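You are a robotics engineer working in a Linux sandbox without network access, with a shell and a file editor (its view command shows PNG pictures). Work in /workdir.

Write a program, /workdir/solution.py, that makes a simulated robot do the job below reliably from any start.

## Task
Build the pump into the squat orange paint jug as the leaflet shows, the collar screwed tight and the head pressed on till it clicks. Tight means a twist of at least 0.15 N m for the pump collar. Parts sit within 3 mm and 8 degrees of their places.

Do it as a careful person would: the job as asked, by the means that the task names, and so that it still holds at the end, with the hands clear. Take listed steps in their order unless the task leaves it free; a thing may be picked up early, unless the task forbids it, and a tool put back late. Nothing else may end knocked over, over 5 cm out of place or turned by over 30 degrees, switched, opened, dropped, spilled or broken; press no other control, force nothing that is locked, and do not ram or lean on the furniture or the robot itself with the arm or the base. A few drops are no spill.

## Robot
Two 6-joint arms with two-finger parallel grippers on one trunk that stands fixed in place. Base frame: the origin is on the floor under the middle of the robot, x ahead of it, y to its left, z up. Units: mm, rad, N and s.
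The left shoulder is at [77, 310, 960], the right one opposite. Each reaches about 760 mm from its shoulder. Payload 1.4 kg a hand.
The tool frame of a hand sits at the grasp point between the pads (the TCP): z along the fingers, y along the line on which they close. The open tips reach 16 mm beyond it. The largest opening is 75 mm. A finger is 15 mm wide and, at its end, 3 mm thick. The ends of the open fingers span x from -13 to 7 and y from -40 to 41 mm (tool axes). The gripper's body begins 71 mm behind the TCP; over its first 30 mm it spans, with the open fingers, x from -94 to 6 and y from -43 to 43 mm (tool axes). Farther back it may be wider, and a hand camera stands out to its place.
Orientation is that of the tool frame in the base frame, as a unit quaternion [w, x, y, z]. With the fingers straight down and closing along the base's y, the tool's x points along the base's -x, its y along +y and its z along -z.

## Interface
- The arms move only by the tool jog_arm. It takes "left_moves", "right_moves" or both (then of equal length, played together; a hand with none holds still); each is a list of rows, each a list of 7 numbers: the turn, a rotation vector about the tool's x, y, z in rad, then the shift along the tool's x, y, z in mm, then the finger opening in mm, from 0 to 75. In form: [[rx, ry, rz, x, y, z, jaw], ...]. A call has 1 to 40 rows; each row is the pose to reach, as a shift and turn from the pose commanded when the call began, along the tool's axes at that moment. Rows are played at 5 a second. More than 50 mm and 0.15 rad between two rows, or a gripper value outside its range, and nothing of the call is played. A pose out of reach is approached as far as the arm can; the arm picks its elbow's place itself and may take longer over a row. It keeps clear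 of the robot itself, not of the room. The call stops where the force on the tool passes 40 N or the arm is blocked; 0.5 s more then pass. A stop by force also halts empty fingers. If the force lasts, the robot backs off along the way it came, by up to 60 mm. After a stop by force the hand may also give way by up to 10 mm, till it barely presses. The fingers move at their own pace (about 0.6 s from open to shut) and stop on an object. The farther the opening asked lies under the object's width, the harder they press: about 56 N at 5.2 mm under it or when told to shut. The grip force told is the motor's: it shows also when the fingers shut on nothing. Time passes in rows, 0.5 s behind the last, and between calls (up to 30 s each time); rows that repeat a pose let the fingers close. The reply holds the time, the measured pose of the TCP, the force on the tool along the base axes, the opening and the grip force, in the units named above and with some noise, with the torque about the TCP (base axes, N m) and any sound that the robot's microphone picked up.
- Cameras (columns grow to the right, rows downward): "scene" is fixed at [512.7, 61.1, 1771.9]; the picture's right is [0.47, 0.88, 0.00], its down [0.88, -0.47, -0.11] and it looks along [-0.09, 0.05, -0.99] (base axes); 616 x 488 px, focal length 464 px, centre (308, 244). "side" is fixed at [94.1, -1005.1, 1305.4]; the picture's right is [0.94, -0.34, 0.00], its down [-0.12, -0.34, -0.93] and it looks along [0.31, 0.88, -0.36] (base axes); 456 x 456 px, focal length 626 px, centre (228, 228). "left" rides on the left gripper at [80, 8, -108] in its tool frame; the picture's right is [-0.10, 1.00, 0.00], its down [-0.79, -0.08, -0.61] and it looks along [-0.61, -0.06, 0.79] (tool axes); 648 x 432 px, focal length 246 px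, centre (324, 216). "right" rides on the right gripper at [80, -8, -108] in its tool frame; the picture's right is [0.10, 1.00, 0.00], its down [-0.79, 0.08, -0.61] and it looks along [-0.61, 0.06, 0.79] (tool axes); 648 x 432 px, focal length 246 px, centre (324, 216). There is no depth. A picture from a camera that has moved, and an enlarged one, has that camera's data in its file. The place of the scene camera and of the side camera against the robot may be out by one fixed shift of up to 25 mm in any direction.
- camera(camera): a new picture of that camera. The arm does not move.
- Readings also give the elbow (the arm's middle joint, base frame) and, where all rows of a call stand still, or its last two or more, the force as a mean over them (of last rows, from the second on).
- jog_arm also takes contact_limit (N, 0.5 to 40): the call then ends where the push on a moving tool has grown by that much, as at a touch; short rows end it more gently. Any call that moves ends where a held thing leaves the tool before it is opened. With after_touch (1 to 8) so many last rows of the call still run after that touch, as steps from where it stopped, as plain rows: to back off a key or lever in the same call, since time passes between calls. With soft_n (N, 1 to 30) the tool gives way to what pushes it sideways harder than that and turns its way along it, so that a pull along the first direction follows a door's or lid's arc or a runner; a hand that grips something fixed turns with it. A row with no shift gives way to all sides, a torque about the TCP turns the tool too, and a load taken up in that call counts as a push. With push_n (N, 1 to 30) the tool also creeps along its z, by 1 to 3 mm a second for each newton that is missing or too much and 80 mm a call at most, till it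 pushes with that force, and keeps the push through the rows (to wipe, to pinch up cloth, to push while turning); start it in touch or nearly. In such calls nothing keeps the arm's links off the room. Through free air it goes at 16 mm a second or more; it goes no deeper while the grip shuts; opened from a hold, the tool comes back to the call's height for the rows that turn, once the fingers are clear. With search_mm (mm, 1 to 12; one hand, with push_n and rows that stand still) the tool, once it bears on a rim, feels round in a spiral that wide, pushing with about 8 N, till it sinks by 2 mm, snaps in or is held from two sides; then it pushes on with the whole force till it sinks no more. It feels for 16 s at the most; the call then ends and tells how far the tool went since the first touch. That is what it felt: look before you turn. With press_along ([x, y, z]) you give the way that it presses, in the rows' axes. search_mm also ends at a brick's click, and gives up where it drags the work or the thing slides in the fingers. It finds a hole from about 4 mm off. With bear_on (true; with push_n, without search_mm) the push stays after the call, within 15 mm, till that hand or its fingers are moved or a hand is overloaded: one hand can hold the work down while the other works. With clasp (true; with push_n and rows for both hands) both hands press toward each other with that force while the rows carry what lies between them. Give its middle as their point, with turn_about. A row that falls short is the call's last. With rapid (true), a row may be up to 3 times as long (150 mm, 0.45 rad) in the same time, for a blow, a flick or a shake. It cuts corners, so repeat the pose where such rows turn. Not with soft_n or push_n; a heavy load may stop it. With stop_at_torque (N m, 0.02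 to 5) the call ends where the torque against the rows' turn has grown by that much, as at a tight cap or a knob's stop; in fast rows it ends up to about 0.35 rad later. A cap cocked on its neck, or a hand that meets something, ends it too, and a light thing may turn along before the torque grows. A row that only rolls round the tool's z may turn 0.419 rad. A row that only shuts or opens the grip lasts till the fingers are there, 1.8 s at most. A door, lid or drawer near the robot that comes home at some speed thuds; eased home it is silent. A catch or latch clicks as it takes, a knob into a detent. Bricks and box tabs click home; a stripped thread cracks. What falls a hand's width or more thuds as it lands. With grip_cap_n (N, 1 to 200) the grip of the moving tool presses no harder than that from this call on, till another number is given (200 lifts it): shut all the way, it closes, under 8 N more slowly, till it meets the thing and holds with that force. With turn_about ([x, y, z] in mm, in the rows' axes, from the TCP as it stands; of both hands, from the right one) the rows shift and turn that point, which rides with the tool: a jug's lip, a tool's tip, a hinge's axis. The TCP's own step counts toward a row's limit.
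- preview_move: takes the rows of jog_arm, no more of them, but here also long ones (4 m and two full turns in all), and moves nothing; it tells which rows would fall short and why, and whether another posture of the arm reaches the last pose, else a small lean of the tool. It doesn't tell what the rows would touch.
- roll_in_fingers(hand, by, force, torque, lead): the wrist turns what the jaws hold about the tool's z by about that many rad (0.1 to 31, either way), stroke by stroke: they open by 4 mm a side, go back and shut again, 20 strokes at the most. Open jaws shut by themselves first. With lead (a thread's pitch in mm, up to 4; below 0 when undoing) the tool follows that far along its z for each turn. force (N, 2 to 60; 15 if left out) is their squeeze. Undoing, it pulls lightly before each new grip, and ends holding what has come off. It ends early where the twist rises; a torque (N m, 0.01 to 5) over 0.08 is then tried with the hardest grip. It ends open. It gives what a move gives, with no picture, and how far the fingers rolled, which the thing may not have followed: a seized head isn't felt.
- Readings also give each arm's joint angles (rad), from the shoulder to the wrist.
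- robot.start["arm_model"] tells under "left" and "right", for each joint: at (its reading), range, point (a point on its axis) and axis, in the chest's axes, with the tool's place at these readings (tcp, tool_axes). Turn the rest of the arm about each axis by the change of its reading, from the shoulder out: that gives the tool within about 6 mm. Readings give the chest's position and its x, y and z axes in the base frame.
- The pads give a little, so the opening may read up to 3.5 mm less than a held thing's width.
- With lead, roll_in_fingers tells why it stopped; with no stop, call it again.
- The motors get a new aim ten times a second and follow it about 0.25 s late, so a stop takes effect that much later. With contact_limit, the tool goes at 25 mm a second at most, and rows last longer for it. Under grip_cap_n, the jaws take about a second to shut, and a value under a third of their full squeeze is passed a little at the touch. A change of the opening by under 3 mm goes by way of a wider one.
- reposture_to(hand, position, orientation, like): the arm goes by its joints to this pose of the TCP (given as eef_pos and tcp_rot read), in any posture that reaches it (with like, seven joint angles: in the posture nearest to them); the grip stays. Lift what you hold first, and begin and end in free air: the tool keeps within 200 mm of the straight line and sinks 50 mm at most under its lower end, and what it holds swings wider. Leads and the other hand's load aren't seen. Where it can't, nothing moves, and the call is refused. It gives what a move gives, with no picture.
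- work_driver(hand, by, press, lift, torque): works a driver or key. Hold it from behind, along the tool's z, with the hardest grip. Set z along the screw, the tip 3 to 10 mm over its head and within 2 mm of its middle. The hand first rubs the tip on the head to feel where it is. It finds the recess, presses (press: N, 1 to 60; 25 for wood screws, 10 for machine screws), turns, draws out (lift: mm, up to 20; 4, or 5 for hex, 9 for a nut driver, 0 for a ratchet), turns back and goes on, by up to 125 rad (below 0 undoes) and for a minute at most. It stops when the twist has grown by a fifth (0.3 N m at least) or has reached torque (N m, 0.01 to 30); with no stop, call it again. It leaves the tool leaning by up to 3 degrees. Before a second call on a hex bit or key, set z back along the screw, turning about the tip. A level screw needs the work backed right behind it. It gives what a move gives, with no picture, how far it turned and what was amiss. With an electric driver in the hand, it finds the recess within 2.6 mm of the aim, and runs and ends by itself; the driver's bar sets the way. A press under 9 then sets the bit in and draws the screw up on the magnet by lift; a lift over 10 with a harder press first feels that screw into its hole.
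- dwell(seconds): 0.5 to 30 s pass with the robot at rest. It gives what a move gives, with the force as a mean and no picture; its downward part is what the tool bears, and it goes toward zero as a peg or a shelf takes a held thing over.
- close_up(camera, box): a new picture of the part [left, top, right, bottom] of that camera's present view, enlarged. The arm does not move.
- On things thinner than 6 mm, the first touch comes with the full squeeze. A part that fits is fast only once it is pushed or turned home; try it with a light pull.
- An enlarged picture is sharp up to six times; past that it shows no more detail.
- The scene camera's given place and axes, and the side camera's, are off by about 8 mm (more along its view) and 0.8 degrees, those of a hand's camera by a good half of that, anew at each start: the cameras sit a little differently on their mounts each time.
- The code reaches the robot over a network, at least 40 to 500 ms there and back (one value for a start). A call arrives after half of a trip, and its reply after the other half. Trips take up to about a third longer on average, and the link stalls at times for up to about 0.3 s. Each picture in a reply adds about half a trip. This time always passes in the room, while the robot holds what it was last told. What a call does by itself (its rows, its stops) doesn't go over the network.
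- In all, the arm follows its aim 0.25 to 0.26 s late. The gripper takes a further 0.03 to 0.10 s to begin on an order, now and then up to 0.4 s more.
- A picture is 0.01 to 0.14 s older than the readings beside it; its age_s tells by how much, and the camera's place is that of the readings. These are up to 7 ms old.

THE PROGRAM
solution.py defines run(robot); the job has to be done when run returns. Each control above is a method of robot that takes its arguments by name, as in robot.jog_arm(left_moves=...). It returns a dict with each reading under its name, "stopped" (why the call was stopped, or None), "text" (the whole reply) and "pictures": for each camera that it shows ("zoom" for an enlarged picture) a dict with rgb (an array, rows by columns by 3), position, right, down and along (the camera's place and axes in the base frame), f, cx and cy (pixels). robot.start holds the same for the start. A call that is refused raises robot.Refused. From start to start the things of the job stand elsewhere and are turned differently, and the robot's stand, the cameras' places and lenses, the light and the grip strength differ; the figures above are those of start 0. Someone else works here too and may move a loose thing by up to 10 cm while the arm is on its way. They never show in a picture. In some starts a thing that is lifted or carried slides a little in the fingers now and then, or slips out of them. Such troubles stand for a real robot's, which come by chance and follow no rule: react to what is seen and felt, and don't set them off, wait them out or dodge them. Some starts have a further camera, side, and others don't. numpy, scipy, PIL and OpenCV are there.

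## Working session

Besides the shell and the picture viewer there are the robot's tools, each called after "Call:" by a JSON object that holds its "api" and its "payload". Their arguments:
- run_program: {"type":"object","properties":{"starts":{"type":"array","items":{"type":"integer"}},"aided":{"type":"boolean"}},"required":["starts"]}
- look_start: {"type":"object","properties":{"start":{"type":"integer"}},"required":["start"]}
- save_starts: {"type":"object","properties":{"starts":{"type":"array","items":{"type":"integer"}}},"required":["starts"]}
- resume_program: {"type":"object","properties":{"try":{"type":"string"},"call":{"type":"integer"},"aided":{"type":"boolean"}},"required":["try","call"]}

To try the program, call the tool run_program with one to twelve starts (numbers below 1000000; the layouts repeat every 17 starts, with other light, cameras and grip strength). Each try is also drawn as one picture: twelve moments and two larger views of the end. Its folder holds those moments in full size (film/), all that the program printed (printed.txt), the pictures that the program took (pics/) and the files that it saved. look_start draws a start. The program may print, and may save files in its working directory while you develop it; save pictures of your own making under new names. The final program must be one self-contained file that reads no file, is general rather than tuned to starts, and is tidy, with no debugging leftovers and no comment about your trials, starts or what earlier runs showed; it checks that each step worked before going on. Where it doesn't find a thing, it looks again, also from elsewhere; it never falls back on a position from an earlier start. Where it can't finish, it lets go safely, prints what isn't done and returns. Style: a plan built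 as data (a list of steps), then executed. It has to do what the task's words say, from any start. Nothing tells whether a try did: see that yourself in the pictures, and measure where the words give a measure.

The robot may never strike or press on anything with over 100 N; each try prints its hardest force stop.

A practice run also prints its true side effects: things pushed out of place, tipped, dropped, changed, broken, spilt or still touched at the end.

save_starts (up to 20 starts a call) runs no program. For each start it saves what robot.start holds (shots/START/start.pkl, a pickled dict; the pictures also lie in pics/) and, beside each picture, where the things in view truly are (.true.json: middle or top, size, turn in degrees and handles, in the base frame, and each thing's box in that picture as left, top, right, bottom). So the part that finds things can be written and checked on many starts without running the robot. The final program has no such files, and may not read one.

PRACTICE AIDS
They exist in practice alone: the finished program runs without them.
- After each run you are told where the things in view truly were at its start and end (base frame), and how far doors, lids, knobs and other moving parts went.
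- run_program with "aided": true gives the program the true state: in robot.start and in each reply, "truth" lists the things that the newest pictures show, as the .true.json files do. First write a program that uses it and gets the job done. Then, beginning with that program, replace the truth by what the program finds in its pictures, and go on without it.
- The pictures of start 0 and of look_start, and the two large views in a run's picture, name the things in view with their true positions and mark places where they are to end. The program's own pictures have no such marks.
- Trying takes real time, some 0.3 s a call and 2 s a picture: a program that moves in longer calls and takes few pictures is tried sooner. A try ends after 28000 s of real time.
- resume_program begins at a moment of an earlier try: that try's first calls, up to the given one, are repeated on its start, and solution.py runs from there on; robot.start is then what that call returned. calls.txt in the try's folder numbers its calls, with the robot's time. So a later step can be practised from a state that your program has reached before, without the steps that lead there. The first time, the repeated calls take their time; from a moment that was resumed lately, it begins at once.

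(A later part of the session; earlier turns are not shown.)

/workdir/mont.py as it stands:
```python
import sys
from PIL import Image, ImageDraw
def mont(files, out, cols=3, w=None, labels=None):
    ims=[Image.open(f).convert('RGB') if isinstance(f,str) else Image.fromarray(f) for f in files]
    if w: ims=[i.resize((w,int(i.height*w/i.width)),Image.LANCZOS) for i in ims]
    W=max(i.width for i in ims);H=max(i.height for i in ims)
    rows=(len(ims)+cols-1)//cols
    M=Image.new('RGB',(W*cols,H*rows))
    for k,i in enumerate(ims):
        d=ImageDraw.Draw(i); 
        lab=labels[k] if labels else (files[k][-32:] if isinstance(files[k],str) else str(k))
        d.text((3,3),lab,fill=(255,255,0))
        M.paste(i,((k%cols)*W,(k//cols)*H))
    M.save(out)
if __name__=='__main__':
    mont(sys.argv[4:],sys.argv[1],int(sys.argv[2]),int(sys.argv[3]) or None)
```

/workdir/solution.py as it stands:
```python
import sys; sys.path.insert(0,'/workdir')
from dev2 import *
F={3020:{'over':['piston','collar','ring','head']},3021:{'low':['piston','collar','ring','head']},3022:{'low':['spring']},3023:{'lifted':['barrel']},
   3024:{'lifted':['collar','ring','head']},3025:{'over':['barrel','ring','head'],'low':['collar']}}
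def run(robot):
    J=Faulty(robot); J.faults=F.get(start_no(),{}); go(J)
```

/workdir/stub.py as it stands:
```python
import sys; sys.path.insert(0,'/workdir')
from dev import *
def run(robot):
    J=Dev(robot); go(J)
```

```bash
cd /workdir; cat src/e_shop.py src/f_find.py
```

```text
# ---------------------------------------------------------------- the robot at its table

class Trouble(Exception):
    """A step did not go as planned."""


class Lost(Trouble):
    """Things are not where they were believed to be."""

    def __init__(self, things):
        super().__init__("it has lost the " + " and the ".join(thing.name for thing in things))
        self.things = things


def raised(T, height):
    return pose(UP * height) @ T


def eased(length):
    """Shares of a way that is so many strides long, in steps that grow at its start and shrink toward its end."""
    count = int(length + 3.5)
    k = np.arange(count)
    steps = np.minimum(np.minimum((k + 1) / 2, 0.7 ** (4 - count + k).clip(0)), 1)
    return np.cumsum(steps) / steps.sum()


def between(A, B, stride):
    """Poses on the straight way from A to B, without A."""
    shift, spin = B[:3, 3] - A[:3, 3], rotvec(inv(A) @ B)
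    shares = eased(max(np.linalg.norm(shift) / stride, np.linalg.norm(spin) / 0.07))
    return np.array([pose(A[:3, 3] + shift * s, A[:3, :3] @ rot(spin * s)) for s in shares])


def misfits(report, things, least=0.62, samples=14):
    return [thing for thing in things if report[thing][0] >= samples and report[thing][1] < least]


def merit(report, subjects):
    counts, shares = np.transpose(list(report.values()))
    weights = np.sqrt(counts) * [1 + (frame in subjects) for frame in report] + 1e-9
    return weights @ shares / weights.sum()


class Workshop:
    """Moving and looking, with the belief kept up to date."""

    def __init__(self, robot):
        self.robot = robot
        self.belief = Belief()
        self.arms = [Arm(robot, side, self.belief) for side in ("left", "right")]
        self.table = self.belief.add("table", None, pose(UP * TABLE), sigma=[0, 0, 2, 0, 0, 0])
        self.things = {name: self.belief.add(name, self.table, np.eye(4), solids, [0] * 6)
                       for name, solids in SHAPES.items()}
        for thing in self.things.values():
            thing.shown = False
        for name in HOLDERS:
            self.shelve(name)
        self.jug, self.label = self.things["jug"], self.things["label"]
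        seen = robot.start["pictures"]["scene"]
        axes = squared(np.transpose([seen["right"], seen["down"], seen["along"]]))
        self.scene = self.belief.add("scene", None, pose(seen["position"], axes), sigma=[14, 14, 16, 0.7, 0.7, 0.7])
        self.heard = ""
        self.homes = {}
        self.missing = []
        self.clicked = False
        for arm in self.arms:
            view = View(arm.camera, robot.start["pictures"][arm.side])
            self.belief.refine(view, arm.fingers, self.belief.seek(view, arm.fingers))

    def shelve(self, name):
        holder, T, play = HOLDERS[name]
        self.belief.place(self.things[name], self.things[holder], T, play)

    def other(self, arm):
        return self.arms[arm is self.arms[0]]

    def present(self):
        return [thing for thing in self.things.values() if thing.present()]

    def standing(self):
        return [thing for thing in self.present() if thing.parent is self.table]

    def family(self, thing):
        """The thing and all that it carries."""
        return [other for other in self.present() if thing in other.chain()]

    def base_of(self, thing):
        """The lowest thing of a stack."""
        return thing if thing.parent not in self.things.values() else self.base_of(thing.parent)

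    # ------------------------------------------------------------ room

    def room(self, arm, postures, opening=None, ignore=()):
        """For each posture, the least gap between the arm and the things on the table, up to 40 mm."""
        centres, radii = arm.spheres(postures, opening)
        gaps = np.minimum(centres[..., 2] - self.table.point()[2], radii + 40)
        for thing in self.present():
            if thing in ignore or thing is arm.held:
                continue
            local = apply(inv(thing.world()), centres)
            for solid in thing.solids:
                near = np.linalg.norm(local - solid.centre, axis=-1) < solid.reach + gaps
                if near.any():
                    gaps[near] = np.minimum(gaps[near], solid.gap(local[near]))
        return (gaps - radii).min(1)

    def apart(self, arm, postures, other_postures=None):
        """For each posture, the gap to the other arm beyond the 25 mm that the arms keep between them."""
        other = self.other(arm)
        centres, radii = arm.spheres(postures)
        others, other_radii = other.spheres(other.posture() if other_postures is None else other_postures)
        reach = radii[:, None] + np.tile(other_radii, len(others))
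        return np.array([(cdist(c, others.reshape(-1, 3)) - reach).min() for c in centres]) - 25

    # ------------------------------------------------------------ moving

    def play(self, arm, aims, **options):
        """Commands the joint aims in turn. Returns why the arm stopped early, or None."""
        aims = arm.paced(aims)
        for first in range(0, len(aims), 40):
            before, part = arm.q, aims[first:first + 40]
            reply = self.robot.jog_arm(**{arm.side + "_moves": arm.rows(part)}, **options)
            for each in self.arms:
                each.take(reply)
            self.heard += "".join(line for line in reply["text"].splitlines() if line.startswith("heard"))
            travel = np.abs(arm.q - before).max()
            arm.aim = part[-1]
            arm.friction.drift(travel)
            stop = reply["stopped"] or ("out of reach" if "out of reach" in reply["text"] else None)
            if stop:
                arm.aim = arm.q
                arm.friction.restart(arm.read.point(), *((1, 0.003) if reply["stopped"] else (15, 0.04)))
            if arm.held:
                self.unsettle(arm.held, min(0.3 + 3 * travel, 2))
            for each in self.arms:
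                self.check_hold(each)
            if stop:
                return stop
        return None

    def check_hold(self, arm):
        thing = arm.held
        if thing and arm.width < 0.5 * arm.hold_width:
            arm.held = None
            self.belief.place(thing, self.table, inv(self.table.world()) @ thing.world(), [0] * 6)
            thing.shown = False
            raise Lost([thing])

    def bear(self, arm, tools, pushes, twist=0.0, **options):
        """Moves in touch with the work, pushing down (N) and twisting (N m) at the pads. Returns as play does."""
        postures = self.postures(arm, tools) - arm.offsets()
        aims, _ = arm.aims_along(postures)
        pushes = np.broadcast_to(pushes, len(postures))
        aims += [arm.strain(q, PAD, push, twist) for q, push in zip([arm.q, *postures], [pushes[0], *pushes])]
        return self.play(arm, np.r_[aims, aims[-1:]], **options)

    def drive(self, arm, postures, **options):
        """Moves through free air along true postures."""
        aims, way = arm.aims_along(postures - arm.offsets())
        stop = self.play(arm, np.r_[aims, aims[-1:]], **options)
        if stop:
            raise Trouble("the %s arm was stopped: %s" % (arm.side, stop))
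        arm.learn(way)

    def postures(self, arm, tools):
        postures, margins = arm.solve(tools, arm.q)
        if margins.min() < -0.1:
            raise Trouble("the way is out of the %s arm's reach" % arm.side)
        return postures

    def slide(self, arm, goal, stride=6):
        """A straight move."""
        self.drive(arm, self.postures(arm, between(arm.tool.world(), goal, stride)))

    def settle(self, arm, goal, level=1.0, height=2.0, point=PAD, tries=8):
        """Brings a point of the hand to its place in the goal, within tolerances in mm. Returns whether it did."""
        tolerances = np.array([level, level, height, 0.02, 0.02, 0.03])
        far = 0
        for turn in range(tries + 1):
            now = arm.tool.world()
            miss = np.r_[apply(goal, point) - apply(now, point), rotvec(goal @ inv(now))]
            size = np.abs(miss / tolerances)
            there = max(np.hypot(*size[:2]), size[2], size[3:].max() / 1.5) < 1 + 0.1 * max(turn - 3, 0)
            if there or turn == tries:
                return there
            if np.linalg.norm(miss[:3]) > 10 or np.linalg.norm(miss[3:]) > 0.06:
                far += 1
                if far > 2:
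                    raise Trouble("the %s hand does not get to its place" % arm.side)
                self.slide(arm, goal)
            else:
                self.slip(arm, arm.best_slip(miss, point, tolerances))

    def slip(self, arm, step):
        friction, before, way = arm.friction, arm.q + arm.angles, np.sign(step)
        ready = arm.led(arm.q, way)
        aim = ready + step + way * friction.stuck * 0.4 * Friction.JUMP
        stop = self.play(arm, arm.limited([ready, (ready + aim) / 2, aim, aim]))
        if stop:
            raise Trouble("the %s arm was stopped: %s" % (arm.side, stop))
        gone = (arm.q + arm.angles - before) / 2
        slid = np.sign(gone) * (np.abs(gone) > 0.4 * Friction.JUMP + 0.0005)
        friction.stuck = np.where((slid == way) | (way == 0), 0, friction.stuck + 1)
        arm.learn(slid)

    def dip(self, arm, depth):
        """Moves the hand down or up by the shoulder alone, so that no other joint jerks it aside."""
        step = -np.eye(6)[1] * depth / arm.point_rates(arm.q, PAD)[2, 1]
        shares = np.r_[0, eased(abs(depth) / 4), 1]
        self.play(arm, arm.limited(arm.led(arm.q, np.sign(step)) + shares[:, None] * step))

    def route(self, arm, goal, thrift):
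        """A clear way to the goal as true postures: straight, or else by one or two places of more room.

        thrift, from 0 to 1, is how much of the usual room to spare may be given up.
        """
        start = arm.posture()
        (end,), (margin,) = arm.solve(goal)
        if margin < 0:
            raise Trouble("a place is out of the %s arm's reach" % arm.side)
        room = min(20 - 14 * thrift, self.room(arm, [start, end]).min() - 1)
        apart = min(10, self.apart(arm, [start, end]).min() - 1) - 12 * thrift

        def leg(a, b):
            length, turn = np.sum(strides(arm.forward(np.linspace(a, b, 9))), axis=1)
            postures = a + (b - a) * eased(max(length / 20, turn / 0.07, np.abs(b - a).max() / 0.09))[:, None]
            clear = self.room(arm, postures).min() >= room and self.apart(arm, postures).min() >= apart
            return postures if clear else None

        def havens(q):
            T = arm.forward(q)
            inward = -rot(UP * arm.bearing(T[:3, 3]))[:, 0]
            shifts = [UP * up + inward * back for up, back in
                      ((0, 0), (50, 0), (60, 50), (120, 30), (0, 80), (130, 110), (200, 60), (60, 170), (220, 160))]
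            postures, margins = arm.solve([pose(shift) @ T for shift in shifts], q)
            return [q] + list(postures[1:][margins[1:] > 0.03])

        outs = [(q, leg(start, q) if k else np.zeros((0, 6))) for k, q in enumerate(havens(start))]
        ins = [(q, leg(q, end) if k else np.zeros((0, 6))) for k, q in enumerate(havens(end))]
        pairs = [(a, b) for a in outs for b in ins if a[1] is not None and b[1] is not None]
        for (a, first), (b, last) in sorted(pairs, key=lambda pair: len(pair[0][1]) + len(pair[1][1])):
            middle = leg(a, b)
            if middle is not None:
                return np.concatenate([first, middle, last])
        return None

    def travel(self, arm, goal):
        for thrift in (0, 0.5, 1):
            postures = self.route(arm, goal, thrift)
            if postures is not None:
                return self.drive(arm, postures)
        raise Trouble("no clear way for the %s arm" % arm.side)

    def jaws(self, arm, opening, **options):
        arm.jaw = float(np.clip(opening, 0, 75))
        self.play(arm, [arm.aim] * 2, **options)

    # ------------------------------------------------------------ looking

    def picture(self, camera, focus=None, radius=None):
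        """A view through a camera, enlarged so that a ball round the focus fills it."""
        if focus is not None:
            whole = self.robot.start["pictures"][camera.name]
            size = np.array(whole["rgb"].shape[1::-1])
            local = apply(inv(camera.world()), focus)
            depth = max(local[2], 30)
            half = size / 2 * np.clip(2 * radius * whole["f"] / depth / size.min(), 1 / 6, 1)
            middle = np.clip(whole["f"] * local[:2] / depth + [whole["cx"], whole["cy"]], half, size - half)
            if half[0] < 0.45 * size[0]:
                window = [int(round(x)) for x in np.r_[middle - half, middle + half]]
                return View(camera, self.robot.close_up(camera=camera.name, box=window)["pictures"]["zoom"])
        return View(camera, self.robot.camera(camera=camera.name)["pictures"][camera.name])

    def unsettle(self, thing, size):
        """Allows for a thing having shifted by about size mm, in the ways that it is free to."""
        base = self.base_of(thing)
        if base.parent is not self.table:
            self.belief.loosen(base, size * np.array([1, 0.1, 1, 0.4, 2, 0.4]), inv(base.T) @ pose(PAD))
            return
        self.belief.loosen(base, size * np.array([1, 1, 0, 0, 0, base.name in ("board", "block")]))
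        if thing is not base:
            self.belief.jostle(thing, min(size / 2, 1))
            self.belief.loosen(thing, max(size - 2, 0) * np.array([0.2, 0.2, 0.5, 0.5, 0.5, thing.name == "head"]), thing.rest[2])

    def take_in(self, view):
        """Returns for each thing how many samples of its outline were in sight and the share that met an edge."""
        for arm in self.arms:
            self.belief.loosen(arm.tool, [0.2, 0.2, 0.2, 0.06, 0.06, 0.06])
        frames = self.present()
        frames += [frame for arm in self.arms if arm.held or arm.camera is view.camera for frame in arm.fingers]
        guess = self.belief.seek(view, frames)
        if np.abs(guess.reshape(-1, 6)[:, 3:]).max() > 0.12:
            self.belief.shift(guess)
            guess = self.belief.seek(view, frames)
        report = self.belief.refine(view, frames, guess)
        for thing in self.standing():
            self.unsettle(thing, 1.0 if view.camera is self.scene else 0.1)
        return report

    def fit(self, view, subjects, shifts=(0, 3, 10)):
        """Takes in a view, allowing for ever greater shifts of the hands and the things till they fit it well.

        A subject that still fits badly is then sought by itself, with all else staying as it was found.
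        """
        before, best, doubtful = self.belief.copy(), None, subjects
        for size in shifts:
            self.belief.restore(before)
            for arm in self.arms:
                arm.doubt(np.full(6, 0.001 * size))
            for thing in doubtful:
                self.unsettle(thing, size)
            report = self.take_in(view)
            if best is None or merit(report, subjects) > merit(best, subjects) + 0.03:
                best, after = report, self.belief.copy()
            if merit(best, subjects) > 0.85 and not misfits(best, subjects, 0.78):
                break
            doubtful = dict.fromkeys([*subjects, *misfits(best, self.present(), 0.78)])
        for thing in misfits(best, subjects, 0.78):
            self.belief.restore(after)
            self.unsettle(thing, shifts[-1])
            for _ in range(2):
                self.belief.shift(self.belief.seek(view, [thing]))
            report = self.take_in(view)
            if merit(report, subjects) > merit(best, subjects) + 0.03:
                best, after = report, self.belief.copy()
        astray = misfits(best, subjects, samples=30)
        self.belief.restore(before if astray else after)
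        if astray:
            raise Lost(astray)
        return best

    def look(self, arm, focus, radius, *subjects):
        return self.fit(self.picture(arm.camera, focus, radius), subjects)
# ---------------------------------------------------------------- finding things by their colours

# Log brightness, red less green and green less blue, all against the table's colour; then how far each may stray.
TONES = {
    "table": ((-0.05, 0, 0), (0.35, 0.03, 0.03)),
    "orange": ((0, 0.23, 0.24), (0.6, 0.08, 0.08)),
    "wood": ((0, 0.085, 0.105), (0.45, 0.035, 0.04)),
    "red": ((-0.45, 0.32, -0.01), (0.6, 0.14, 0.05)),
    "blue": ((-0.2, -0.11, -0.16), (0.6, 0.07, 0.08)),
    "white": ((0.55, 0, -0.01), (0.28, 0.03, 0.035)),
    "black": ((-1.2, 0.02, 0.02), (0.55, 0.09, 0.09)),
}


def circle(radius, z, count=8):
    a = np.arange(count) * 2 * np.pi / count
    return np.c_[radius * np.cos(a), radius * np.sin(a), 0 * a + z]


def frame_of(half_x, half_y, z):
    corners = np.array([(1, 1, 1), (-1, 1, 1), (-1, -1, 1), (1, -1, 1)]) * (half_x, half_y, z)
    return np.concatenate([np.linspace(corners[k - 1], corners[k], 4, endpoint=False) for k in range(4)])


# Points on and round each thing, and the tone that they show.
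MARKS = {
    "jug": [("orange", np.r_[circle(44, 90, 12), circle(28, 110)]), ("table", circle(72, 30, 12))],
    "collar": [("white", circle(12.5, 32)), ("black", circle(1.5, 31, 3)), ("table", circle(34, 8))],
    "ring": [("red", circle(9, 12)), ("table", circle(19, 4))],
    "board": [("wood", frame_of(67, 52, 12)), ("table", frame_of(86, 71, 0)),
              ("table", np.linspace((-35, 25, 15), (-35, 25, 60), 4))],
    "block": [("wood", frame_of(38, 28, 12)), ("table", frame_of(55, 45, 0))],
    "piston": [("blue", np.linspace((0, 0, 25), (0, 0, 65), 4))],
    "head": [("black", np.r_[circle(8, 27, 5), np.linspace((0, -22, 20), (0, -55, 20), 5)])],
}

CELL = 3.0
PLAN_GRID = np.stack(np.meshgrid(np.arange(150, 850, CELL), np.arange(-560, 480, CELL), indexing="ij"), -1)


class Tones:
    """How well each place over the table shows each tone in a view."""

    def __init__(self, view, level):
        self.view, self.level, self.plans = view, level, {}
        colours = self.sample(view.smooth, 0)[90:160, 90:250].reshape(-1, 3)
        colours = colours[(np.ptp(colours, axis=1) < 0.3 * colours.max(1)) & (colours.max(1) > 45)]
        relative = (view.smooth + 2) / (np.median(colours, axis=0) if len(colours) > 50 else np.full(3, 110))
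        total = relative.sum(2, keepdims=True)
        self.features = np.concatenate([np.log(total / 3), -np.diff(relative, axis=2) / total], 2)
        self.maps = {}

    def map(self, tone):
        if tone not in self.maps:
            usual, spread = TONES[tone]
            self.maps[tone] = np.exp(-0.5 * (((self.features - usual) / spread) ** 2).sum(2)).astype(np.float32)
        return self.maps[tone]

    def sample(self, image, z):
        pixels, depth = self.view.project(np.dstack([PLAN_GRID, np.full(PLAN_GRID.shape[:2], self.level + z)]))
        pixels = np.where(depth[..., None] > 30, pixels, -9).astype(np.float32)
        return cv2.remap(image, pixels[..., 0], pixels[..., 1], cv2.INTER_LINEAR)

    def at(self, tone, point):
        """The tone at a point that is given against a place on the table, for every such place."""
        key = (tone, 4 * round(point[2] / 4))
        if key not in self.plans:
            self.plans[key] = np.pad(self.sample(self.map(tone), key[1]), 60)
        i, j = np.rint(point[:2] / CELL).astype(int) + 60
        return self.plans[key][i:i + PLAN_GRID.shape[0], j:j + PLAN_GRID.shape[1]]

    def places(self, marks, yaws):
        """The few best poses on the table for the marks, with their scores."""
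        best = np.zeros(PLAN_GRID.shape[:2], np.float32)
        best_yaw = np.zeros_like(best)
        for yaw in yaws:
            score = 1.0
            for tone, points in marks:
                score = score * (0.03 + sum(self.at(tone, p) for p in points @ rot(UP * yaw).T) / len(points))
            best_yaw[score > best] = yaw
            best = np.maximum(best, score)
        found = []
        for _ in range(3):
            cell = np.unravel_index(best.argmax(), best.shape)
            found.append((best[cell] ** (1 / len(marks)), upright(*PLAN_GRID[cell], 0, best_yaw[cell])))
            best[np.linalg.norm(PLAN_GRID - PLAN_GRID[cell], axis=2) < 30] = 0
        return found

    def label_votes(self, belief, jug, yaws):
        """For each turn of the jug, how well its label would explain which of its wall is not orange."""
        out = circle(1, 0, 180)
        points = (jug.point() + 52.8 * out + np.array([17, 24, 32, 48, 56, 63])[:, None, None] * UP).reshape(-1, 3)
        weights = (unit(self.view.camera.point() - points) * np.tile(out, (6, 1))).sum(1) - 0.15
        weights = (weights.clip(0) * belief.in_sight(self.view, points)).reshape(6, -1)
        weights = np.minimum(weights, np.minimum(np.roll(weights, 1, 1), np.roll(weights, -1, 1)))
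        pixels = self.view.project(points)[0].astype(np.float32).reshape(6, -1, 2)
        orange, pale = (cv2.remap(image, pixels[..., 0], pixels[..., 1], cv2.INTER_LINEAR)
                        for image in (self.map("orange"), self.map("white") + self.map("table")))
        bearings = np.arctan2(out[:, 1], out[:, 0])
        covered = np.abs(wrap(bearings - yaws[:, None] + np.pi / 2)) < LABEL_HALF
        return covered @ ((pale.clip(0, 1) - orange) * weights).sum(0)


class Finder(Workshop):
    """Finding things anywhere on the table."""

    # Places for a hand with a view of the table: x, y outward, z and the turn toward the middle.
    LOOKOUTS = ((300, 400, 980, 0.6), (330, 150, 1010, 0.2), (420, 430, 980, 1.0))

    def park(self, arm, lookout=0):
        x, y, z, yaw = self.LOOKOUTS[lookout]
        goal = pose((x, y * arm.sign, z), leaning(-yaw * arm.sign, 0.65))
        if np.linalg.norm(arm.tool.point() - goal[:3, 3]) > 30:
            self.travel(arm, goal)

    def viewpoints(self, cameras, lookouts=len(LOOKOUTS)):
        """The cameras where they are, and then again with the hands at each of so many lookouts."""
        yield from cameras
        for lookout in range(lookouts):
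            for arm in self.arms:
                if arm.held or arm.jaw > 0:
                    with suppress(Trouble):
                        self.park(arm, lookout)
            yield from cameras

    def find(self, things):
        for camera in self.viewpoints([self.scene] + [arm.camera for arm in self.arms]):
            view = self.picture(camera)
            self.take_in(view)
            tones = Tones(view, self.table.point()[2])
            things = [thing for thing in things if not self.spot(thing, tones)]
            if not things:
                return
        raise Lost(things)

    def spot(self, thing, tones):
        """Looks more closely at the places whose colours suit the thing, till its outline fits one."""
        marks = list(MARKS.get(thing.name, ()))
        for child in self.things.values():
            if child.parent is thing and child.shown and child.name in MARKS:
                marks.append((MARKS[child.name][0][0], apply(child.T, MARKS[child.name][0][1])))
        turns = thing.name in ("board", "block", "head")
        size = max(np.linalg.norm(solid.centre) + solid.reach for solid in thing.solids)
        camera, before = tones.view.camera, self.belief.copy()
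        for score, T in tones.places(marks, np.radians(np.arange(0, 360, 6)) if turns else [0]) if marks else ():
            if score < 0.42:
                break
            self.belief.place(thing, self.table, T, [80, 80, 0, 0, 0, 5 * turns])
            self.belief.tie(thing, camera, 5)
            if self.confirm(thing, camera, thing.point(20), 0.8 * size + 20):
                return True
            self.belief.restore(before)
        return False

    def confirm(self, thing, camera, focus, radius):
        """Whether a close look finds a thing, with all that it carries, about where it is believed to be."""
        report = self.take_in(self.picture(camera, focus, radius))
        counts, shares = np.transpose([report[member] for member in self.family(thing)])
        return counts.sum() > 20 and counts @ shares > 0.76 * counts.sum()

    def look_round(self, arm, subject):
        """A wide look, which also follows up the other things if they have been moved."""
        view = self.picture(arm.camera)
        standing = self.standing()
        for thing in standing:
            self.unsettle(thing, 0.7)
        report = self.fit(view, list({subject, self.base_of(subject)}))
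        for thing in misfits(report, standing):
            level = self.table.point()[2]
            self.spot(thing, Tones(view, level)) or self.spot(thing, Tones(self.picture(self.scene), level))

    def find_label(self, arm):
        """The turn of the jug, from an end of its label on which the colours and the edges agree."""
        yaws = np.radians(np.arange(0.5, 360))
        for camera in self.viewpoints([arm.camera, self.other(arm).camera, self.scene]):
            view = self.picture(camera, self.jug.point(55), 80)
            try:
                self.fit(view, [self.jug], (1, 4, 12))
            except Lost:
                continue
            votes = Tones(view, self.table.point()[2]).label_votes(self.belief, self.jug, yaws)
            yaw = yaws[votes.argmax()]
            if votes[np.abs(wrap(yaws - yaw)) > np.radians(8)].max() > votes.max() - 1.5:
                continue
            before = self.belief.copy()
            self.belief.place(self.label, self.jug, upright(0, 0, 0, yaw - yaw_of(self.jug.world())), [0, 0, 0, 0, 0, 2])
            count, share = self.belief.refine(view, [self.label], self.belief.seek(view, [self.label]))[self.label]
            self.label.shown = False
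            found, doubt = yaw_of(self.label.world()), np.sqrt(self.belief.cover[self.label.slot, self.label.slot][5, 5])
            if count > 25 and share > 0.6 and doubt < 0.015 and abs(wrap(found - yaw)) < np.radians(4):
                return found
            self.belief.restore(before)
        raise Lost([self.jug])
```

```bash
cd /workdir; cp stub.py solution.py; cat dev.py; cat dev2.py; cat summ.py
```

```text
# development wrapper: logging, overlays, truth
import sys,pickle,time,os,traceback
sys.path.insert(0,'/workdir')
import pump
from pump import *
from PIL import Image
np.set_printoptions(precision=1,suppress=True,linewidth=170)
LOG=None
def log(*a):
    global LOG
    if LOG is None: LOG=open('dev.log','w')
    print(*a,file=LOG,flush=True)
def say(*a): log(*a); print(*a)
def overlay(B,view,frames):
    im=np.clip(view.rgb*1.2,0,255).astype(np.uint8).copy()
    s=B.match(view,frames,1.0)
    if s is not None:
        _,met=B.weigh(s,np.zeros(len(s['owner'])),1.0)
        for (u,v),m in zip(s['pixels'],met):
            cv2.circle(im,(int(round(u)),int(round(v))),1,(0,255,0) if m>.4 else (255,0,255),-1)
    return im
def short(n): return n.split()[-1]
class Spy:
    def __init__(s,r): s.r=r; s.start=r.start; s.Refused=r.Refused; s.n=0; s.truth={}; s.note(r.start); s.t=0
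    def note(s,rep):
        for t in rep.get('truth') or []: s.truth[short(t['name'])]=t
    def __getattr__(s,k):
        f=getattr(s.r,k)
        def g(**kw):
            rep=f(**kw); s.n+=1; s.note(rep); s.last=rep; s.t=rep.get('t',s.t)
            keys=('t:','left_','right_','chest','left joints','right joints')
            extra=[l for l in rep['text'].split('\n') if l and not l.startswith(keys)]
            if k not in('camera','close_up') and (extra or rep['stopped']): log('  #%d EVENT'%s.n,k,extra)
            return rep
        return g
class Dev(Job):
    npic=0; verbose=False
    def __init__(s,robot): s.seen={}; super().__init__(Spy(robot))
    def drive(s,arm,postures,**o):
        goal=arm.forward(postures[-1]); p0=arm.tool.point(); r=super().drive(arm,postures,**o)
        log('  #%d drive'%s.robot.n,arm.side[0],len(postures),'asked',goal[:3,3]-p0,'err',arm.tool.point()-goal[:3,3],'F',arm.force,'w',arm.width,'q3 %.1f'%arm.q[2])
        return r
    def bear(s,arm,tools,pushes,*a,**o):
        goal=tools[-1]; p0=arm.tool.point(); r=super().bear(arm,tools,pushes,*a,**o)
        log('  #%d bear'%s.robot.n,arm.side[0],len(tools),'push %.0f'%np.max(pushes),'asked',goal[:3,3]-p0,'err',arm.tool.point()-goal[:3,3],'F',arm.force,'T10',arm.torque*10,'w',arm.width)
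        return r
    def jaws(s,arm,opening,**o):
        super().jaws(arm,opening,**o); log('  #%d jaws'%s.robot.n,arm.side[0],opening,'->',arm.width,'F',arm.force,'grip',s.robot.last[arm.side+'_grip_force'])
    def slip(s,arm,step):
        q=arm.q; super().slip(arm,step)
        if s.verbose: log('     slip',step*1e3,'got',(arm.q-q)*1e3,'c,h',arm.friction.mean[:12]*1e3)
    def settle(s,arm,goal,level=1.0,height=2.0,point=PAD,**k):
        n=s.robot.n; m=apply(arm.tool.world(),point)-apply(goal,point); r=super().settle(arm,goal,level,height,point,**k)
        log('  #%d settle'%s.robot.n,arm.side[0],r,'calls',s.robot.n-n,'from',m,'left',apply(arm.tool.world(),point)-apply(goal,point),'tol %.1f'%level,height); return r
    def pack(s):
        fr=s.belief.frames; c=s.belief.copy()
        return [(T,fr.index(p) if p else None,sh) for T,p,sh,_ in c[0]],c[1].astype(np.float64)
    def take_in(s,view):
        t=time.process_time(); before=[x.tool.world() for x in s.arms]; c=s.pack(); hb=[x.held.T if x.held else None for x in s.arms]
        rep=super().take_in(view); s.check_truth()
        frames=[f for f in s.belief.frames if f.present() and f.solids]
        name='p%03d'%s.npic; s.npic+=1
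        Image.fromarray(overlay(s.belief,view,frames)).save(name+'.jpg',quality=85)
        ok,png=cv2.imencode('.jpg',view.rgb.astype(np.uint8),[cv2.IMWRITE_JPEG_QUALITY,97,cv2.IMWRITE_JPEG_SAMPLING_FACTOR,cv2.IMWRITE_JPEG_SAMPLING_FACTOR_444])
        pickle.dump(dict(rests=[f.rest for f in s.belief.frames],jpg=png,f=view.f,centre=view.centre,cam=view.camera.name,copy=c,after=s.pack(),truth=dict(s.robot.truth)),open(name+'.pkl','wb'))
        held=['held %s'%(twist_of(inv(pose(PAD))@x.held.T@inv(b)@pose(PAD))*[1,1,1,57,57,57]) for x,b in zip(s.arms,hb) if x.held]
        log(name,'#%d'%s.robot.n,view.camera.name,'f%d'%view.f,'%.1fs'%(time.process_time()-t),'dtool',*[(x.tool.world()[:3,3]-b[:3,3]) for x,b in zip(s.arms,before) if x.side==view.camera.name],*held,' '.join('%s:%d/%.2f'%(k.name.replace(' finger','F'),n,sh) for k,(n,sh) in rep.items() if n>5))
        return rep
    def spot(s,thing,tones):
        r=super().spot(thing,tones); log('SPOT',thing.name,tones.view.camera.name,r,thing.point(),'yaw %.0f'%np.degrees(yaw_of(thing.world())),s.robot.truth.get(thing.name,{}).get('centre')); return r
    def find_label(s,arm):
        if s.other(arm).jaw==0: log('PULL Tz %.2f slip 0'%s.other(arm).torque[2])
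        r=super().find_label(arm); log('LABEL %.1f'%np.degrees(r),'sd %.2f'%np.degrees(s.belief.cover[s.label.slot,s.label.slot][5,5]**.5),s.robot.truth.get('jug',{}).get('yaw')); return r
    def choose_grip(s,part):
        arm,grip=super().choose_grip(part); T=s.things[part.name].world()@grip
        log('GRIP',part.name,arm.side,'lean %.0f yaw %.0f'%(np.degrees(np.arccos(-grip[2,2])),np.degrees(np.arctan2(T[1,2],T[0,2])))); return arm,grip
    def choose_stroke(s,part,angle):
        arm,grip,a=super().choose_stroke(part,angle); T=s.things[part.name].world()@grip
        log('STROKE',part.name,arm.side,'lean %.0f yaw %.0f asked %.0f gets %.0f'%(np.degrees(np.arccos(-grip[2,2])),np.degrees(np.arctan2(T[1,2],T[0,2])),np.degrees(angle),np.degrees(a))); return arm,grip,a
    def dip(s,arm,depth):
        p=arm.held.point(); q=arm.q; z=s.height_in_jug(arm.held); super().dip(arm,depth)
        log('  #%d DIP'%s.robot.n,arm.held.name,'%.1f -%.1f -> %.1f'%(z,depth,s.height_in_jug(arm.held)),'moved',arm.held.point()-p,'dq',(arm.q-q)*1e3,'F',arm.force)
    def lift_off(s,arm,gate,h):
        log('CATCH',arm.held.name,gate.name,gate.own,'%.1f'%s.height_in_jug(arm.held)); super().lift_off(arm,gate,h)
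    def line_up(s,part,arm,gate,spin):
        n=s.npic; super().line_up(part,arm,gate,spin); log('LINED',part.name,gate.own,'pics',s.npic-n,'off',(arm.held.point(gate.own)-s.mouth(gate)).round(2),'tilt %.1f'%np.degrees(tilt_of(arm.held.world())))
    def recover(s,e): say('TROUBLE call',s.robot.n,'pic',s.npic,repr(e)[:200]); super().recover(e)
    def check_truth(s):
        for k,t in s.robot.truth.items():
            c=np.array(t.get('centre',[0,0,0]),float); o=s.seen.get(k)
            if o is not None and np.linalg.norm(c-o)>12 and not (k in s.things and s.things[k].parent in [a.tool for a in s.arms]): log('  TRUTH moved',k,o,'->',c,'tilt',t.get('tilt'))
            s.seen[k]=c
    def state(s,name):
        th=s.things[name]; M=inv(s.things['jug'].world())@th.world(); t=s.robot.truth.get(name,{})
        log('STATE',name,'world',th.point(),'in jug',M[:3,3],'tilt %.1f yaw %.0f'%(np.degrees(tilt_of(M)),np.degrees(yaw_of(th.world()))),'truth',t.get('centre'),t.get('tilt'),t.get('foot_top_z'),t.get('yaw'),'jug',s.robot.truth.get('jug',{}).get('centre'),s.robot.truth.get('jug',{}).get('yaw'))
    def save(s,tag):
        r=s.robot; s.robot=None; pickle.dump((s,r.n,r.start),open('state_%s.pkl'%tag,'wb')); s.robot=r; log('SAVED',tag,'at call',r.n)
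    @staticmethod
    def load(path,robot):
        s,n,start=pickle.load(open('/workdir/runs/'+path,'rb')); s.robot=Spy(robot); s.robot.n=n; s.robot.start=start; s.robot.note(start); s.robot.note(robot.start); s.npic=0
        for f in s.things.values(): f.solids=list(SHAPES[f.name])
        if not hasattr(s,'missing'):
            s.missing=[]
            for f in s.belief.frames: f.rest=(f.T,np.array([.6,.6,.2,.5,.5,0]),None)
            for n,p in PARTS.items():
                f=s.things[n]
                if f.parent is s.jug: f.rest=(upright(0,0,p.seat if n!='collar' else f.T[2,3],yaw_of(f.T)),f.rest[1],pose(UP*(NECK_TOP-p.seat)))
        return s
def go(J,first=0,last=99):
    t0=time.time()
    for k,(title,step,*args) in list(enumerate(PLAN))[first:last+1]:
        log('=====',k,title)
        e=J.attempt(step,*args)
        if e:
            say('GAVE UP at',title,repr(e))
            for arm in J.arms: J.attempt(Job.put_back,arm)
            say('withdrew',J.attempt(Job.withdraw)); return
        if args: J.state(args[0].name)
        J.save(str(k)); log('DONE',k,'call',J.robot.n,'t',J.robot.t,'real %.0f'%(time.time()-t0))
    say('finished: calls',J.robot.n,'t',J.robot.t,'real %.0f'%(time.time()-t0))
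from dev import *
class Faulty(Dev):
    faults={}
    def due(s,kind,name):
        if name in s.faults.get(kind,()):
            s.faults[kind].remove(name); say('INJECT',kind,name,'call',s.robot.n); return True
    def choose_spin(s,part,arm):
        if s.due('back',part.name): return None
        if s.due('jug',part.name): s.jug.T=pose((35,45,0))@s.jug.T
        return super().choose_spin(part,arm)
    def choose_grip(s,part):
        if s.due('shift',part.name):
            b=s.base_of(s.things[part.name]); b.T=pose((-45,30,0))@b.T@upright(0,0,0,.2)
        return super().choose_grip(part)
    def drop(s,arm):
        w=arm.width; s.robot.jog_arm(**{arm.side+'_moves':[[0,0,0,0,0,0,w+9]]*3}); s.jaws(arm,0)
    def slide(s,arm,goal,*a):
        if arm.held and goal[2,3]>arm.tool.point()[2]+30 and s.due('low',arm.held.name):
            super().slide(arm,raised(arm.tool.world(),18)); s.drop(arm)
        super().slide(arm,goal,*a)
    def offer(s,part):
        if part.name in s.faults.get('lifted',()):
            arm=s.pick(part); s.due('lifted',part.name); s.drop(arm)
        return super().offer(part)
    def line_up(s,part,arm,gate,spin):
        super().line_up(part,arm,gate,spin)
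        if gate is part.gates[0] and s.due('over',part.name): s.drop(arm)
def start_no(): return int(os.getcwd().split('start')[-1])
import sys,glob,re
for r in sorted(glob.glob('/workdir/runs/%s*'%sys.argv[1])):
    try: L=open(r+'/dev.log').read().splitlines()
    except: continue
    c=[l.split()[1][:4]+':'+l.split()[-1] for l in L if l.startswith('CATCH')]
    t=[l[8:110] for l in L if l.startswith(('TROUBLE','GAVE'))]
    lined=[int(l.split()[4]) for l in L if l.startswith('LINED')]
    print(r.split('/')[-1],L[-1][:50],'| maxpics',max(lined or [0]),'| catches',' '.join(c))
    for x in t: print('     ',x)
```

Call:
{"api": "run_program", "payload": {"starts": [4020,4021,4022,4023,4024,4025]}}

```text
start 4020: the program ran to its end; ended at 853 s after 364 calls; force stops 0; side effects: none; picture: runs/039_start4020/film.png
truly, at the start (base frame, mm): squat paint jug middle [538.0, -79.0, 807.0], turned -73.0 degrees; pump barrel middle [578.0, 125.0, 820.0], turned -114.0 degrees; valve ball middle [497.0, 80.0, 761.0], turned 156.0 degrees; pump spring middle [547.0, 57.0, 769.0], turned 156.0 degrees; pump piston middle [528.0, 148.0, 787.0], turned 156.0 degrees; dose ring middle [389.0, -267.0, 746.0], turned 167.0 degrees; pump collar middle [405.0, -188.0, 756.0], turned -80.0 degrees; pump head middle [521.0, -277.0, 776.0], turned 6.0 degrees; peg block middle [521.0, -270.0, 758.0], turned -84.0 degrees; drying board middle [541.0, 104.0, 787.0], turned -114.0 degrees
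truly, at the end (base frame, mm): squat paint jug middle [536.0, -78.0, 807.0], turned -88.0 degrees; pump barrel middle [536.0, -78.0, 820.0], turned -156.0 degrees; valve ball middle [536.0, -78.0, 821.0], turned 130.0 degrees; pump spring middle [536.0, -78.0, 848.0], turned 143.0 degrees; pump piston middle [536.0, -78.0, 900.0], turned 97.0 degrees; dose ring middle [536.0, -78.0, 900.0], turned 146.0 degrees; pump collar middle [536.0, -78.0, 877.0], turned 85.0 degrees; pump head middle [509.0, -79.0, 937.0], turned -87.0 degrees; peg block middle [521.0, -270.0, 758.0], turned -84.0 degrees; drying board middle [539.0, 105.0, 787.0], turned -114.0 degrees
TROUBLE call 139 pic 63 Trouble('the collar has been moved')
TROUBLE call 141 pic 67 Trouble('the collar has been moved')
finished: calls 364 t 853.0 real 1279

start 4021: the program ran to its end; ended at 826 s after 342 calls; force stops 0; side effects: none; picture: runs/039_start4021/film.png
truly, at the start (base frame, mm): squat paint jug middle [555.0, -52.0, 807.0], turned -105.0 degrees; pump barrel middle [532.0, 157.0, 820.0], turned -111.0 degrees; valve ball middle [454.0, 106.0, 761.0], turned 159.0 degrees; pump spring middle [506.0, 87.0, 769.0], turned 159.0 degrees; pump piston middle [481.0, 176.0, 787.0], turned 159.0 degrees; dose ring middle [440.0, -313.0, 746.0], turned 143.0 degrees; pump collar middle [432.0, -140.0, 756.0], turned -95.0 degrees; pump head middle [580.0, -219.0, 776.0], turned -15.0 degrees; drying board middle [497.0, 133.0, 787.0], turned -111.0 degrees
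truly, at the end (base frame, mm): squat paint jug middle [554.0, -50.0, 807.0], turned -113.0 degrees; pump barrel middle [554.0, -50.0, 820.0], turned -139.0 degrees; valve ball middle [554.0, -50.0, 821.0], turned -25.0 degrees; pump spring middle [555.0, -50.0, 848.0], turned 137.0 degrees; pump piston middle [554.0, -50.0, 900.0], turned 85.0 degrees; dose ring middle [554.0, -50.0, 900.0], turned 173.0 degrees; pump collar middle [554.0, -50.0, 877.0], turned 79.0 degrees; pump head middle [530.0, -39.0, 936.0], turned -114.0 degrees; drying board middle [495.0, 134.0, 787.0], turned -110.0 degrees; peg block middle [581.0, -213.0, 758.0], turned -105.0 degrees
finished: calls 342 t 826.2 real 1265

start 4022: the program ran to its end; ended at 787 s after 364 calls; force stops 0; side effects: none; picture: runs/039_start4022/film.png
truly, at the start (base frame, mm): squat paint jug middle [530.0, -43.0, 807.0], turned -74.0 degrees; pump barrel middle [557.0, 209.0, 820.0], turned -86.0 degrees; valve ball middle [507.0, 131.0, 761.0], turned -176.0 degrees; pump spring middle [562.0, 135.0, 769.0], turned -176.0 degrees; pump piston middle [502.0, 205.0, 787.0], turned -176.0 degrees; dose ring middle [475.0, -275.0, 746.0], turned 158.0 degrees; pump collar middle [410.0, -108.0, 756.0], turned -101.0 degrees; pump head middle [555.0, -235.0, 776.0], turned -17.0 degrees; peg block middle [556.0, -229.0, 758.0], turned -107.0 degrees
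truly, at the end (base frame, mm): squat paint jug middle [529.0, -41.0, 807.0], turned -87.0 degrees; pump barrel middle [529.0, -41.0, 820.0], turned -133.0 degrees; valve ball middle [529.0, -41.0, 821.0], turned 157.0 degrees; pump spring middle [530.0, -42.0, 848.0], turned 129.0 degrees; pump piston middle [530.0, -41.0, 900.0], turned 112.0 degrees; dose ring middle [529.0, -41.0, 900.0], turned -175.0 degrees; pump collar middle [529.0, -41.0, 877.0], turned 55.0 degrees; pump head middle [503.0, -42.0, 936.0], turned -87.0 degrees; peg block middle [556.0, -229.0, 758.0], turned -107.0 degrees; drying board middle [533.0, 173.0, 787.0], turned -85.0 degrees
finished: calls 364 t 787.0 real 1235

start 4023: the program ran to its end; ended at 738 s after 342 calls; force stops 0; side effects: none; picture: runs/039_start4023/film.png
truly, at the start (base frame, mm): squat paint jug middle [555.0, -72.0, 807.0], turned -98.0 degrees; pump barrel middle [520.0, 140.0, 820.0], turned -73.0 degrees; valve ball middle [489.0, 53.0, 761.0], turned -163.0 degrees; pump spring middle [541.0, 68.0, 769.0], turned -163.0 degrees; pump piston middle [467.0, 124.0, 787.0], turned -163.0 degrees; dose ring middle [393.0, -197.0, 746.0], turned -145.0 degrees; pump collar middle [414.0, -104.0, 756.0], turned -53.0 degrees; pump head middle [519.0, -212.0, 776.0], turned -25.0 degrees; peg block middle [522.0, -206.0, 758.0], turned -115.0 degrees; drying board middle [506.0, 99.0, 787.0], turned -73.0 degrees
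truly, at the end (base frame, mm): squat paint jug middle [554.0, -71.0, 807.0], turned -105.0 degrees; pump barrel middle [555.0, -70.0, 820.0], turned -99.0 degrees; valve ball middle [555.0, -70.0, 821.0], turned -177.0 degrees; pump spring middle [554.0, -71.0, 848.0], turned 170.0 degrees; pump piston middle [554.0, -70.0, 900.0], turned 139.0 degrees; dose ring middle [554.0, -70.0, 900.0], turned -108.0 degrees; pump collar middle [554.0, -71.0, 877.0], turned 110.0 degrees; pump head middle [528.0, -63.0, 936.0], turned -105.0 degrees; peg block middle [522.0, -206.0, 758.0], turned -114.0 degrees; drying board middle [504.0, 100.0, 787.0], turned -73.0 degrees
finished: calls 342 t 738.4 real 1202

start 4024: the program ran to its end; ended at 882 s after 402 calls; force stops 0; side effects: none; picture: runs/039_start4024/film.png
truly, at the start (base frame, mm): squat paint jug middle [567.0, -79.0, 807.0], turned -56.0 degrees; pump barrel middle [486.0, 187.0, 820.0], turned -85.0 degrees; valve ball middle [438.0, 107.0, 761.0], turned -175.0 degrees; pump spring middle [492.0, 112.0, 769.0], turned -175.0 degrees; pump piston middle [431.0, 182.0, 787.0], turned -175.0 degrees; dose ring middle [487.0, -311.0, 746.0], turned -147.0 degrees; pump collar middle [434.0, -174.0, 756.0], turned -127.0 degrees; pump head middle [573.0, -231.0, 776.0], turned 14.0 degrees; drying board middle [464.0, 150.0, 787.0], turned -85.0 degrees
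truly, at the end (base frame, mm): squat paint jug middle [562.0, -80.0, 807.0], turned -68.0 degrees; pump barrel middle [562.0, -80.0, 820.0], turned -112.0 degrees; valve ball middle [562.0, -80.0, 821.0], turned 142.0 degrees; pump spring middle [563.0, -80.0, 848.0], turned 147.0 degrees; pump piston middle [562.0, -80.0, 900.0], turned 131.0 degrees; dose ring middle [562.0, -80.0, 900.0], turned -126.0 degrees; pump collar middle [562.0, -80.0, 877.0], turned 41.0 degrees; pump head middle [537.0, -90.0, 936.0], turned -67.0 degrees; drying board middle [463.0, 150.0, 787.0], turned -85.0 degrees; peg block middle [572.0, -225.0, 758.0], turned -76.0 degrees
finished: calls 402 t 881.6 real 1355

start 4025: the program ran to its end; ended at 783 s after 382 calls; force stops 0; side effects: none; picture: runs/039_start4025/film.png
truly, at the start (base frame, mm): squat paint jug middle [575.0, -28.0, 807.0], turned -98.0 degrees; pump barrel middle [498.0, 205.0, 820.0], turned -68.0 degrees; valve ball middle [474.0, 115.0, 761.0], turned -158.0 degrees; pump spring middle [525.0, 135.0, 769.0], turned -158.0 degrees; pump piston middle [447.0, 184.0, 787.0], turned -158.0 degrees; dose ring middle [381.0, -277.0, 746.0], turned 177.0 degrees; pump collar middle [452.0, -71.0, 756.0], turned -125.0 degrees; pump head middle [526.0, -218.0, 776.0], turned -34.0 degrees; drying board middle [487.0, 163.0, 787.0], turned -68.0 degrees; peg block middle [530.0, -212.0, 758.0], turned -124.0 degrees
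truly, at the end (base frame, mm): squat paint jug middle [574.0, -23.0, 807.0], turned -115.0 degrees; pump barrel middle [574.0, -23.0, 820.0], turned -110.0 degrees; valve ball middle [574.0, -23.0, 821.0], turned 170.0 degrees; pump spring middle [573.0, -24.0, 848.0], turned 131.0 degrees; pump piston middle [574.0, -23.0, 900.0], turned 80.0 degrees; dose ring middle [574.0, -23.0, 900.0], turned -114.0 degrees; pump collar middle [574.0, -23.0, 877.0], turned 28.0 degrees; pump head middle [550.0, -11.0, 937.0], turned -116.0 degrees; drying board middle [486.0, 164.0, 787.0], turned -68.0 degrees; peg block middle [530.0, -212.0, 758.0], turned -124.0 degrees
finished: calls 382 t 782.5 real 1217
```

```bash
cd /workdir; python3 summ.py 039; grep -n "TROUBLE\|SPOT\|GRIP collar\|TRUTH" runs/039_start4020/dev.log | head -30
```

```text
039_start4020 finished: calls 364 t 853.0 real 1279 | maxpics 4 | catches barr:63.2 coll:133.2
      call 139 pic 63 Trouble('the collar has been moved')
      call 141 pic 67 Trouble('the collar has been moved')
039_start4021 finished: calls 342 t 826.2 real 1265 | maxpics 5 | catches coll:133.5
039_start4022 finished: calls 364 t 787.0 real 1235 | maxpics 8 | catches pist:147.4 pist:147.0
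039_start4023 finished: calls 342 t 738.4 real 1202 | maxpics 6 | catches coll:133.2
039_start4024 finished: calls 402 t 881.6 real 1355 | maxpics 7 | catches barr:52.5 coll:132.8
039_start4025 finished: calls 382 t 782.5 real 1217 | maxpics 6 | catches coll:135.7
6:SPOT jug scene True [554.2 -83.8 740.1] yaw 0 None
8:SPOT board scene True [548.5 108.8 740.1] yaw -113 None
10:SPOT collar scene True [ 418.8 -186.1  740.1] yaw 0 None
12:SPOT ring scene True [ 404.4 -265.8  740.1] yaw 0 None
14:SPOT block scene True [ 536.2 -264.7  740.1] yaw -83 None
177:GRIP collar right lean 45 yaw -0
184:TROUBLE call 139 pic 63 Trouble('the collar has been moved')
185:GRIP collar right lean 45 yaw -10
191:TROUBLE call 141 pic 67 Trouble('the collar has been moved')
192:GRIP collar right lean 45 yaw 10
```

```bash
cd /workdir; sed -n 175,205p runs/039_start4020/dev.log | cut -c1-260; python3 mont.py v/m.png 3 600 runs/039_start4020/p06[0-8].jpg
```

```text
DONE 4 call 136 t 307.3 real 415
===== 5 set the collar on the jug's neck
GRIP collar right lean 45 yaw -0
  #137 drive l 33 asked [-236.3  471.7    7.3] err [-0.5 -0.7  0. ] F [1.6 1.6 0.7] w 25.9 q3 2.1
  #138 drive r 15 asked [ -32.1   -2.7 -122.8] err [1.1 0.9 0.9] F [-0.5 -0.6  2. ] w 74.8 q3 2.5
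p059 #139 right f245 0.5s dtool [0.1 1.3 0.4] jug:79/0.95 collar:162/0.29 ring:83/0.92 head:75/0.94 board:228/0.98 block:99/0.84 rightF:64/1.00 rightF:66/0.98
p060 #139 right f245 0.4s dtool [0.1 0.8 0.4] jug:79/0.95 collar:159/0.29 ring:83/0.92 head:75/0.94 board:228/0.98 block:98/0.83 rightF:64/1.00 rightF:66/0.98
p061 #139 right f245 0.4s dtool [0.3 0.7 0.3] jug:79/0.94 collar:163/0.33 ring:83/0.92 head:75/0.95 board:228/0.98 block:99/0.83 rightF:64/1.00 rightF:66/0.98
p062 #139 right f245 0.4s dtool [-0.  -0.1 -0.1] jug:79/0.95 collar:112/0.69 ring:83/0.92 head:69/0.96 board:228/0.98 block:52/0.78 rightF:64/1.00 rightF:66/0.98
TROUBLE call 139 pic 63 Trouble('the collar has been moved')
GRIP collar right lean 45 yaw -10
  #140 drive r 7 asked [ 66.5 -42.9  -1.1] err [-1.8 -0.1 -0.8] F [-1.7 -0.2  1. ] w 74.8 q3 2.3
p063 #141 right f245 0.5s dtool [ 0.8  3.  -0.6] jug:147/0.94 barrel:51/0.95 piston:38/0.97 collar:155/0.53 head:103/0.98 board:25/0.99 block:71/0.86 rightF:64/1.00 rightF:66/0.98
p064 #141 right f245 0.5s dtool [ 0.8  3.2 -0.7] jug:147/0.94 barrel:51/0.95 piston:38/0.97 collar:153/0.52 head:101/0.98 board:25/0.98 block:70/0.86 rightF:64/1.00 rightF:66/0.98
p065 #141 right f245 0.4s dtool [ 0.5  3.3 -0.4] jug:148/0.94 barrel:51/0.95 piston:38/0.97 collar:149/0.55 head:96/0.98 board:25/0.99 block:77/0.88 rightF:64/1.00 rightF:66/0.98
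p066 #141 right f245 0.4s dtool [-0.5  0.1  0.3] jug:143/0.94 barrel:52/0.95 piston:38/0.97 collar:180/0.95 head:103/0.98 board:25/0.99 block:94/0.97 rightF:64/1.00 rightF:66/0.98
TROUBLE call 141 pic 67 Trouble('the collar has been moved')
GRIP collar right lean 45 yaw 10
  #142 drive r 8 asked [-25.7 -27.1   0.9] err [ 1.4 -0.   1.6] F [ 1.9 -0.1 -1.7] w 74.8 q3 2.4
p067 #143 right f245 0.6s dtool [-1.1  0.2 -1. ] jug:79/0.94 collar:162/0.97 ring:33/0.95 head:97/0.96 board:152/0.97 block:73/0.99 rightF:64/1.00 rightF:65/0.99
  #144 drive r 8 asked [ -1.5  -0.3 -30.5] err [-0.5  0.3 -0.6] F [0.3 1.2 1.9] w 62.4 q3 2.5
  #144 settle r True calls 1 from [ 1.5  0.3 30.5] left [-0.6  0.3 -0.7] tol 2.0 2.5
p068 #145 right f671 0.7s dtool [-0.7 -0.9  1. ] jug:53/0.92 collar:431/0.95 ring:156/0.88 head:233/0.91 block:179/0.96 rightF:69/0.94 rightF:90/0.96
  #146 drive r 8 asked [  0.7   0.4 -29.6] err [-1.6 -0.3 -1.6] F [-0.2 -0.9  1.5] w 62.4 q3 2.5
  #147 settle r True calls 2 from [-0.7 -0.4 29.6] left [ 0.1  0.4 -0.1] tol 1.5 2.5
p069 #148 right f655 0.7s dtool [ 0.4 -0.7 -0.2] jug:38/0.77 collar:400/0.94 ring:282/0.92 head:146/0.93 block:123/0.93 rightF:133/0.94 rightF:138/0.93
  #151 settle r True calls 3 from [ 0.4 -0.4  4.6] left [ 0.3 -0.2  0.9] tol 1.0 1.0
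  #152 jaws r 0 -> 46.9 F [-0.3  0.3  0.2] grip 34.7
  #153 drive r 10 asked [-0. -0. 40.] err [-0.1 -0.  -1.1] F [-0.3 -0.1 -1.6] w 46.9 q3 2.5
p070 #154 right f791 0.8s dtool [-0.9  1.2  0.4] held [-0.1 -0.   0.4  0.1 -0.1 -0.1] jug:67/0.93 collar:435/0.96 head:84/0.87 block:249/0.97 rightF:104/0.93 rightF:116/0.92
  #155 drive r 22 asked [ 96.2 171.6 178.6] err [ 1.1 -1.2  0.3] F [-2.5 -1.8 -2.1] w 46.9 q3 1.4
```

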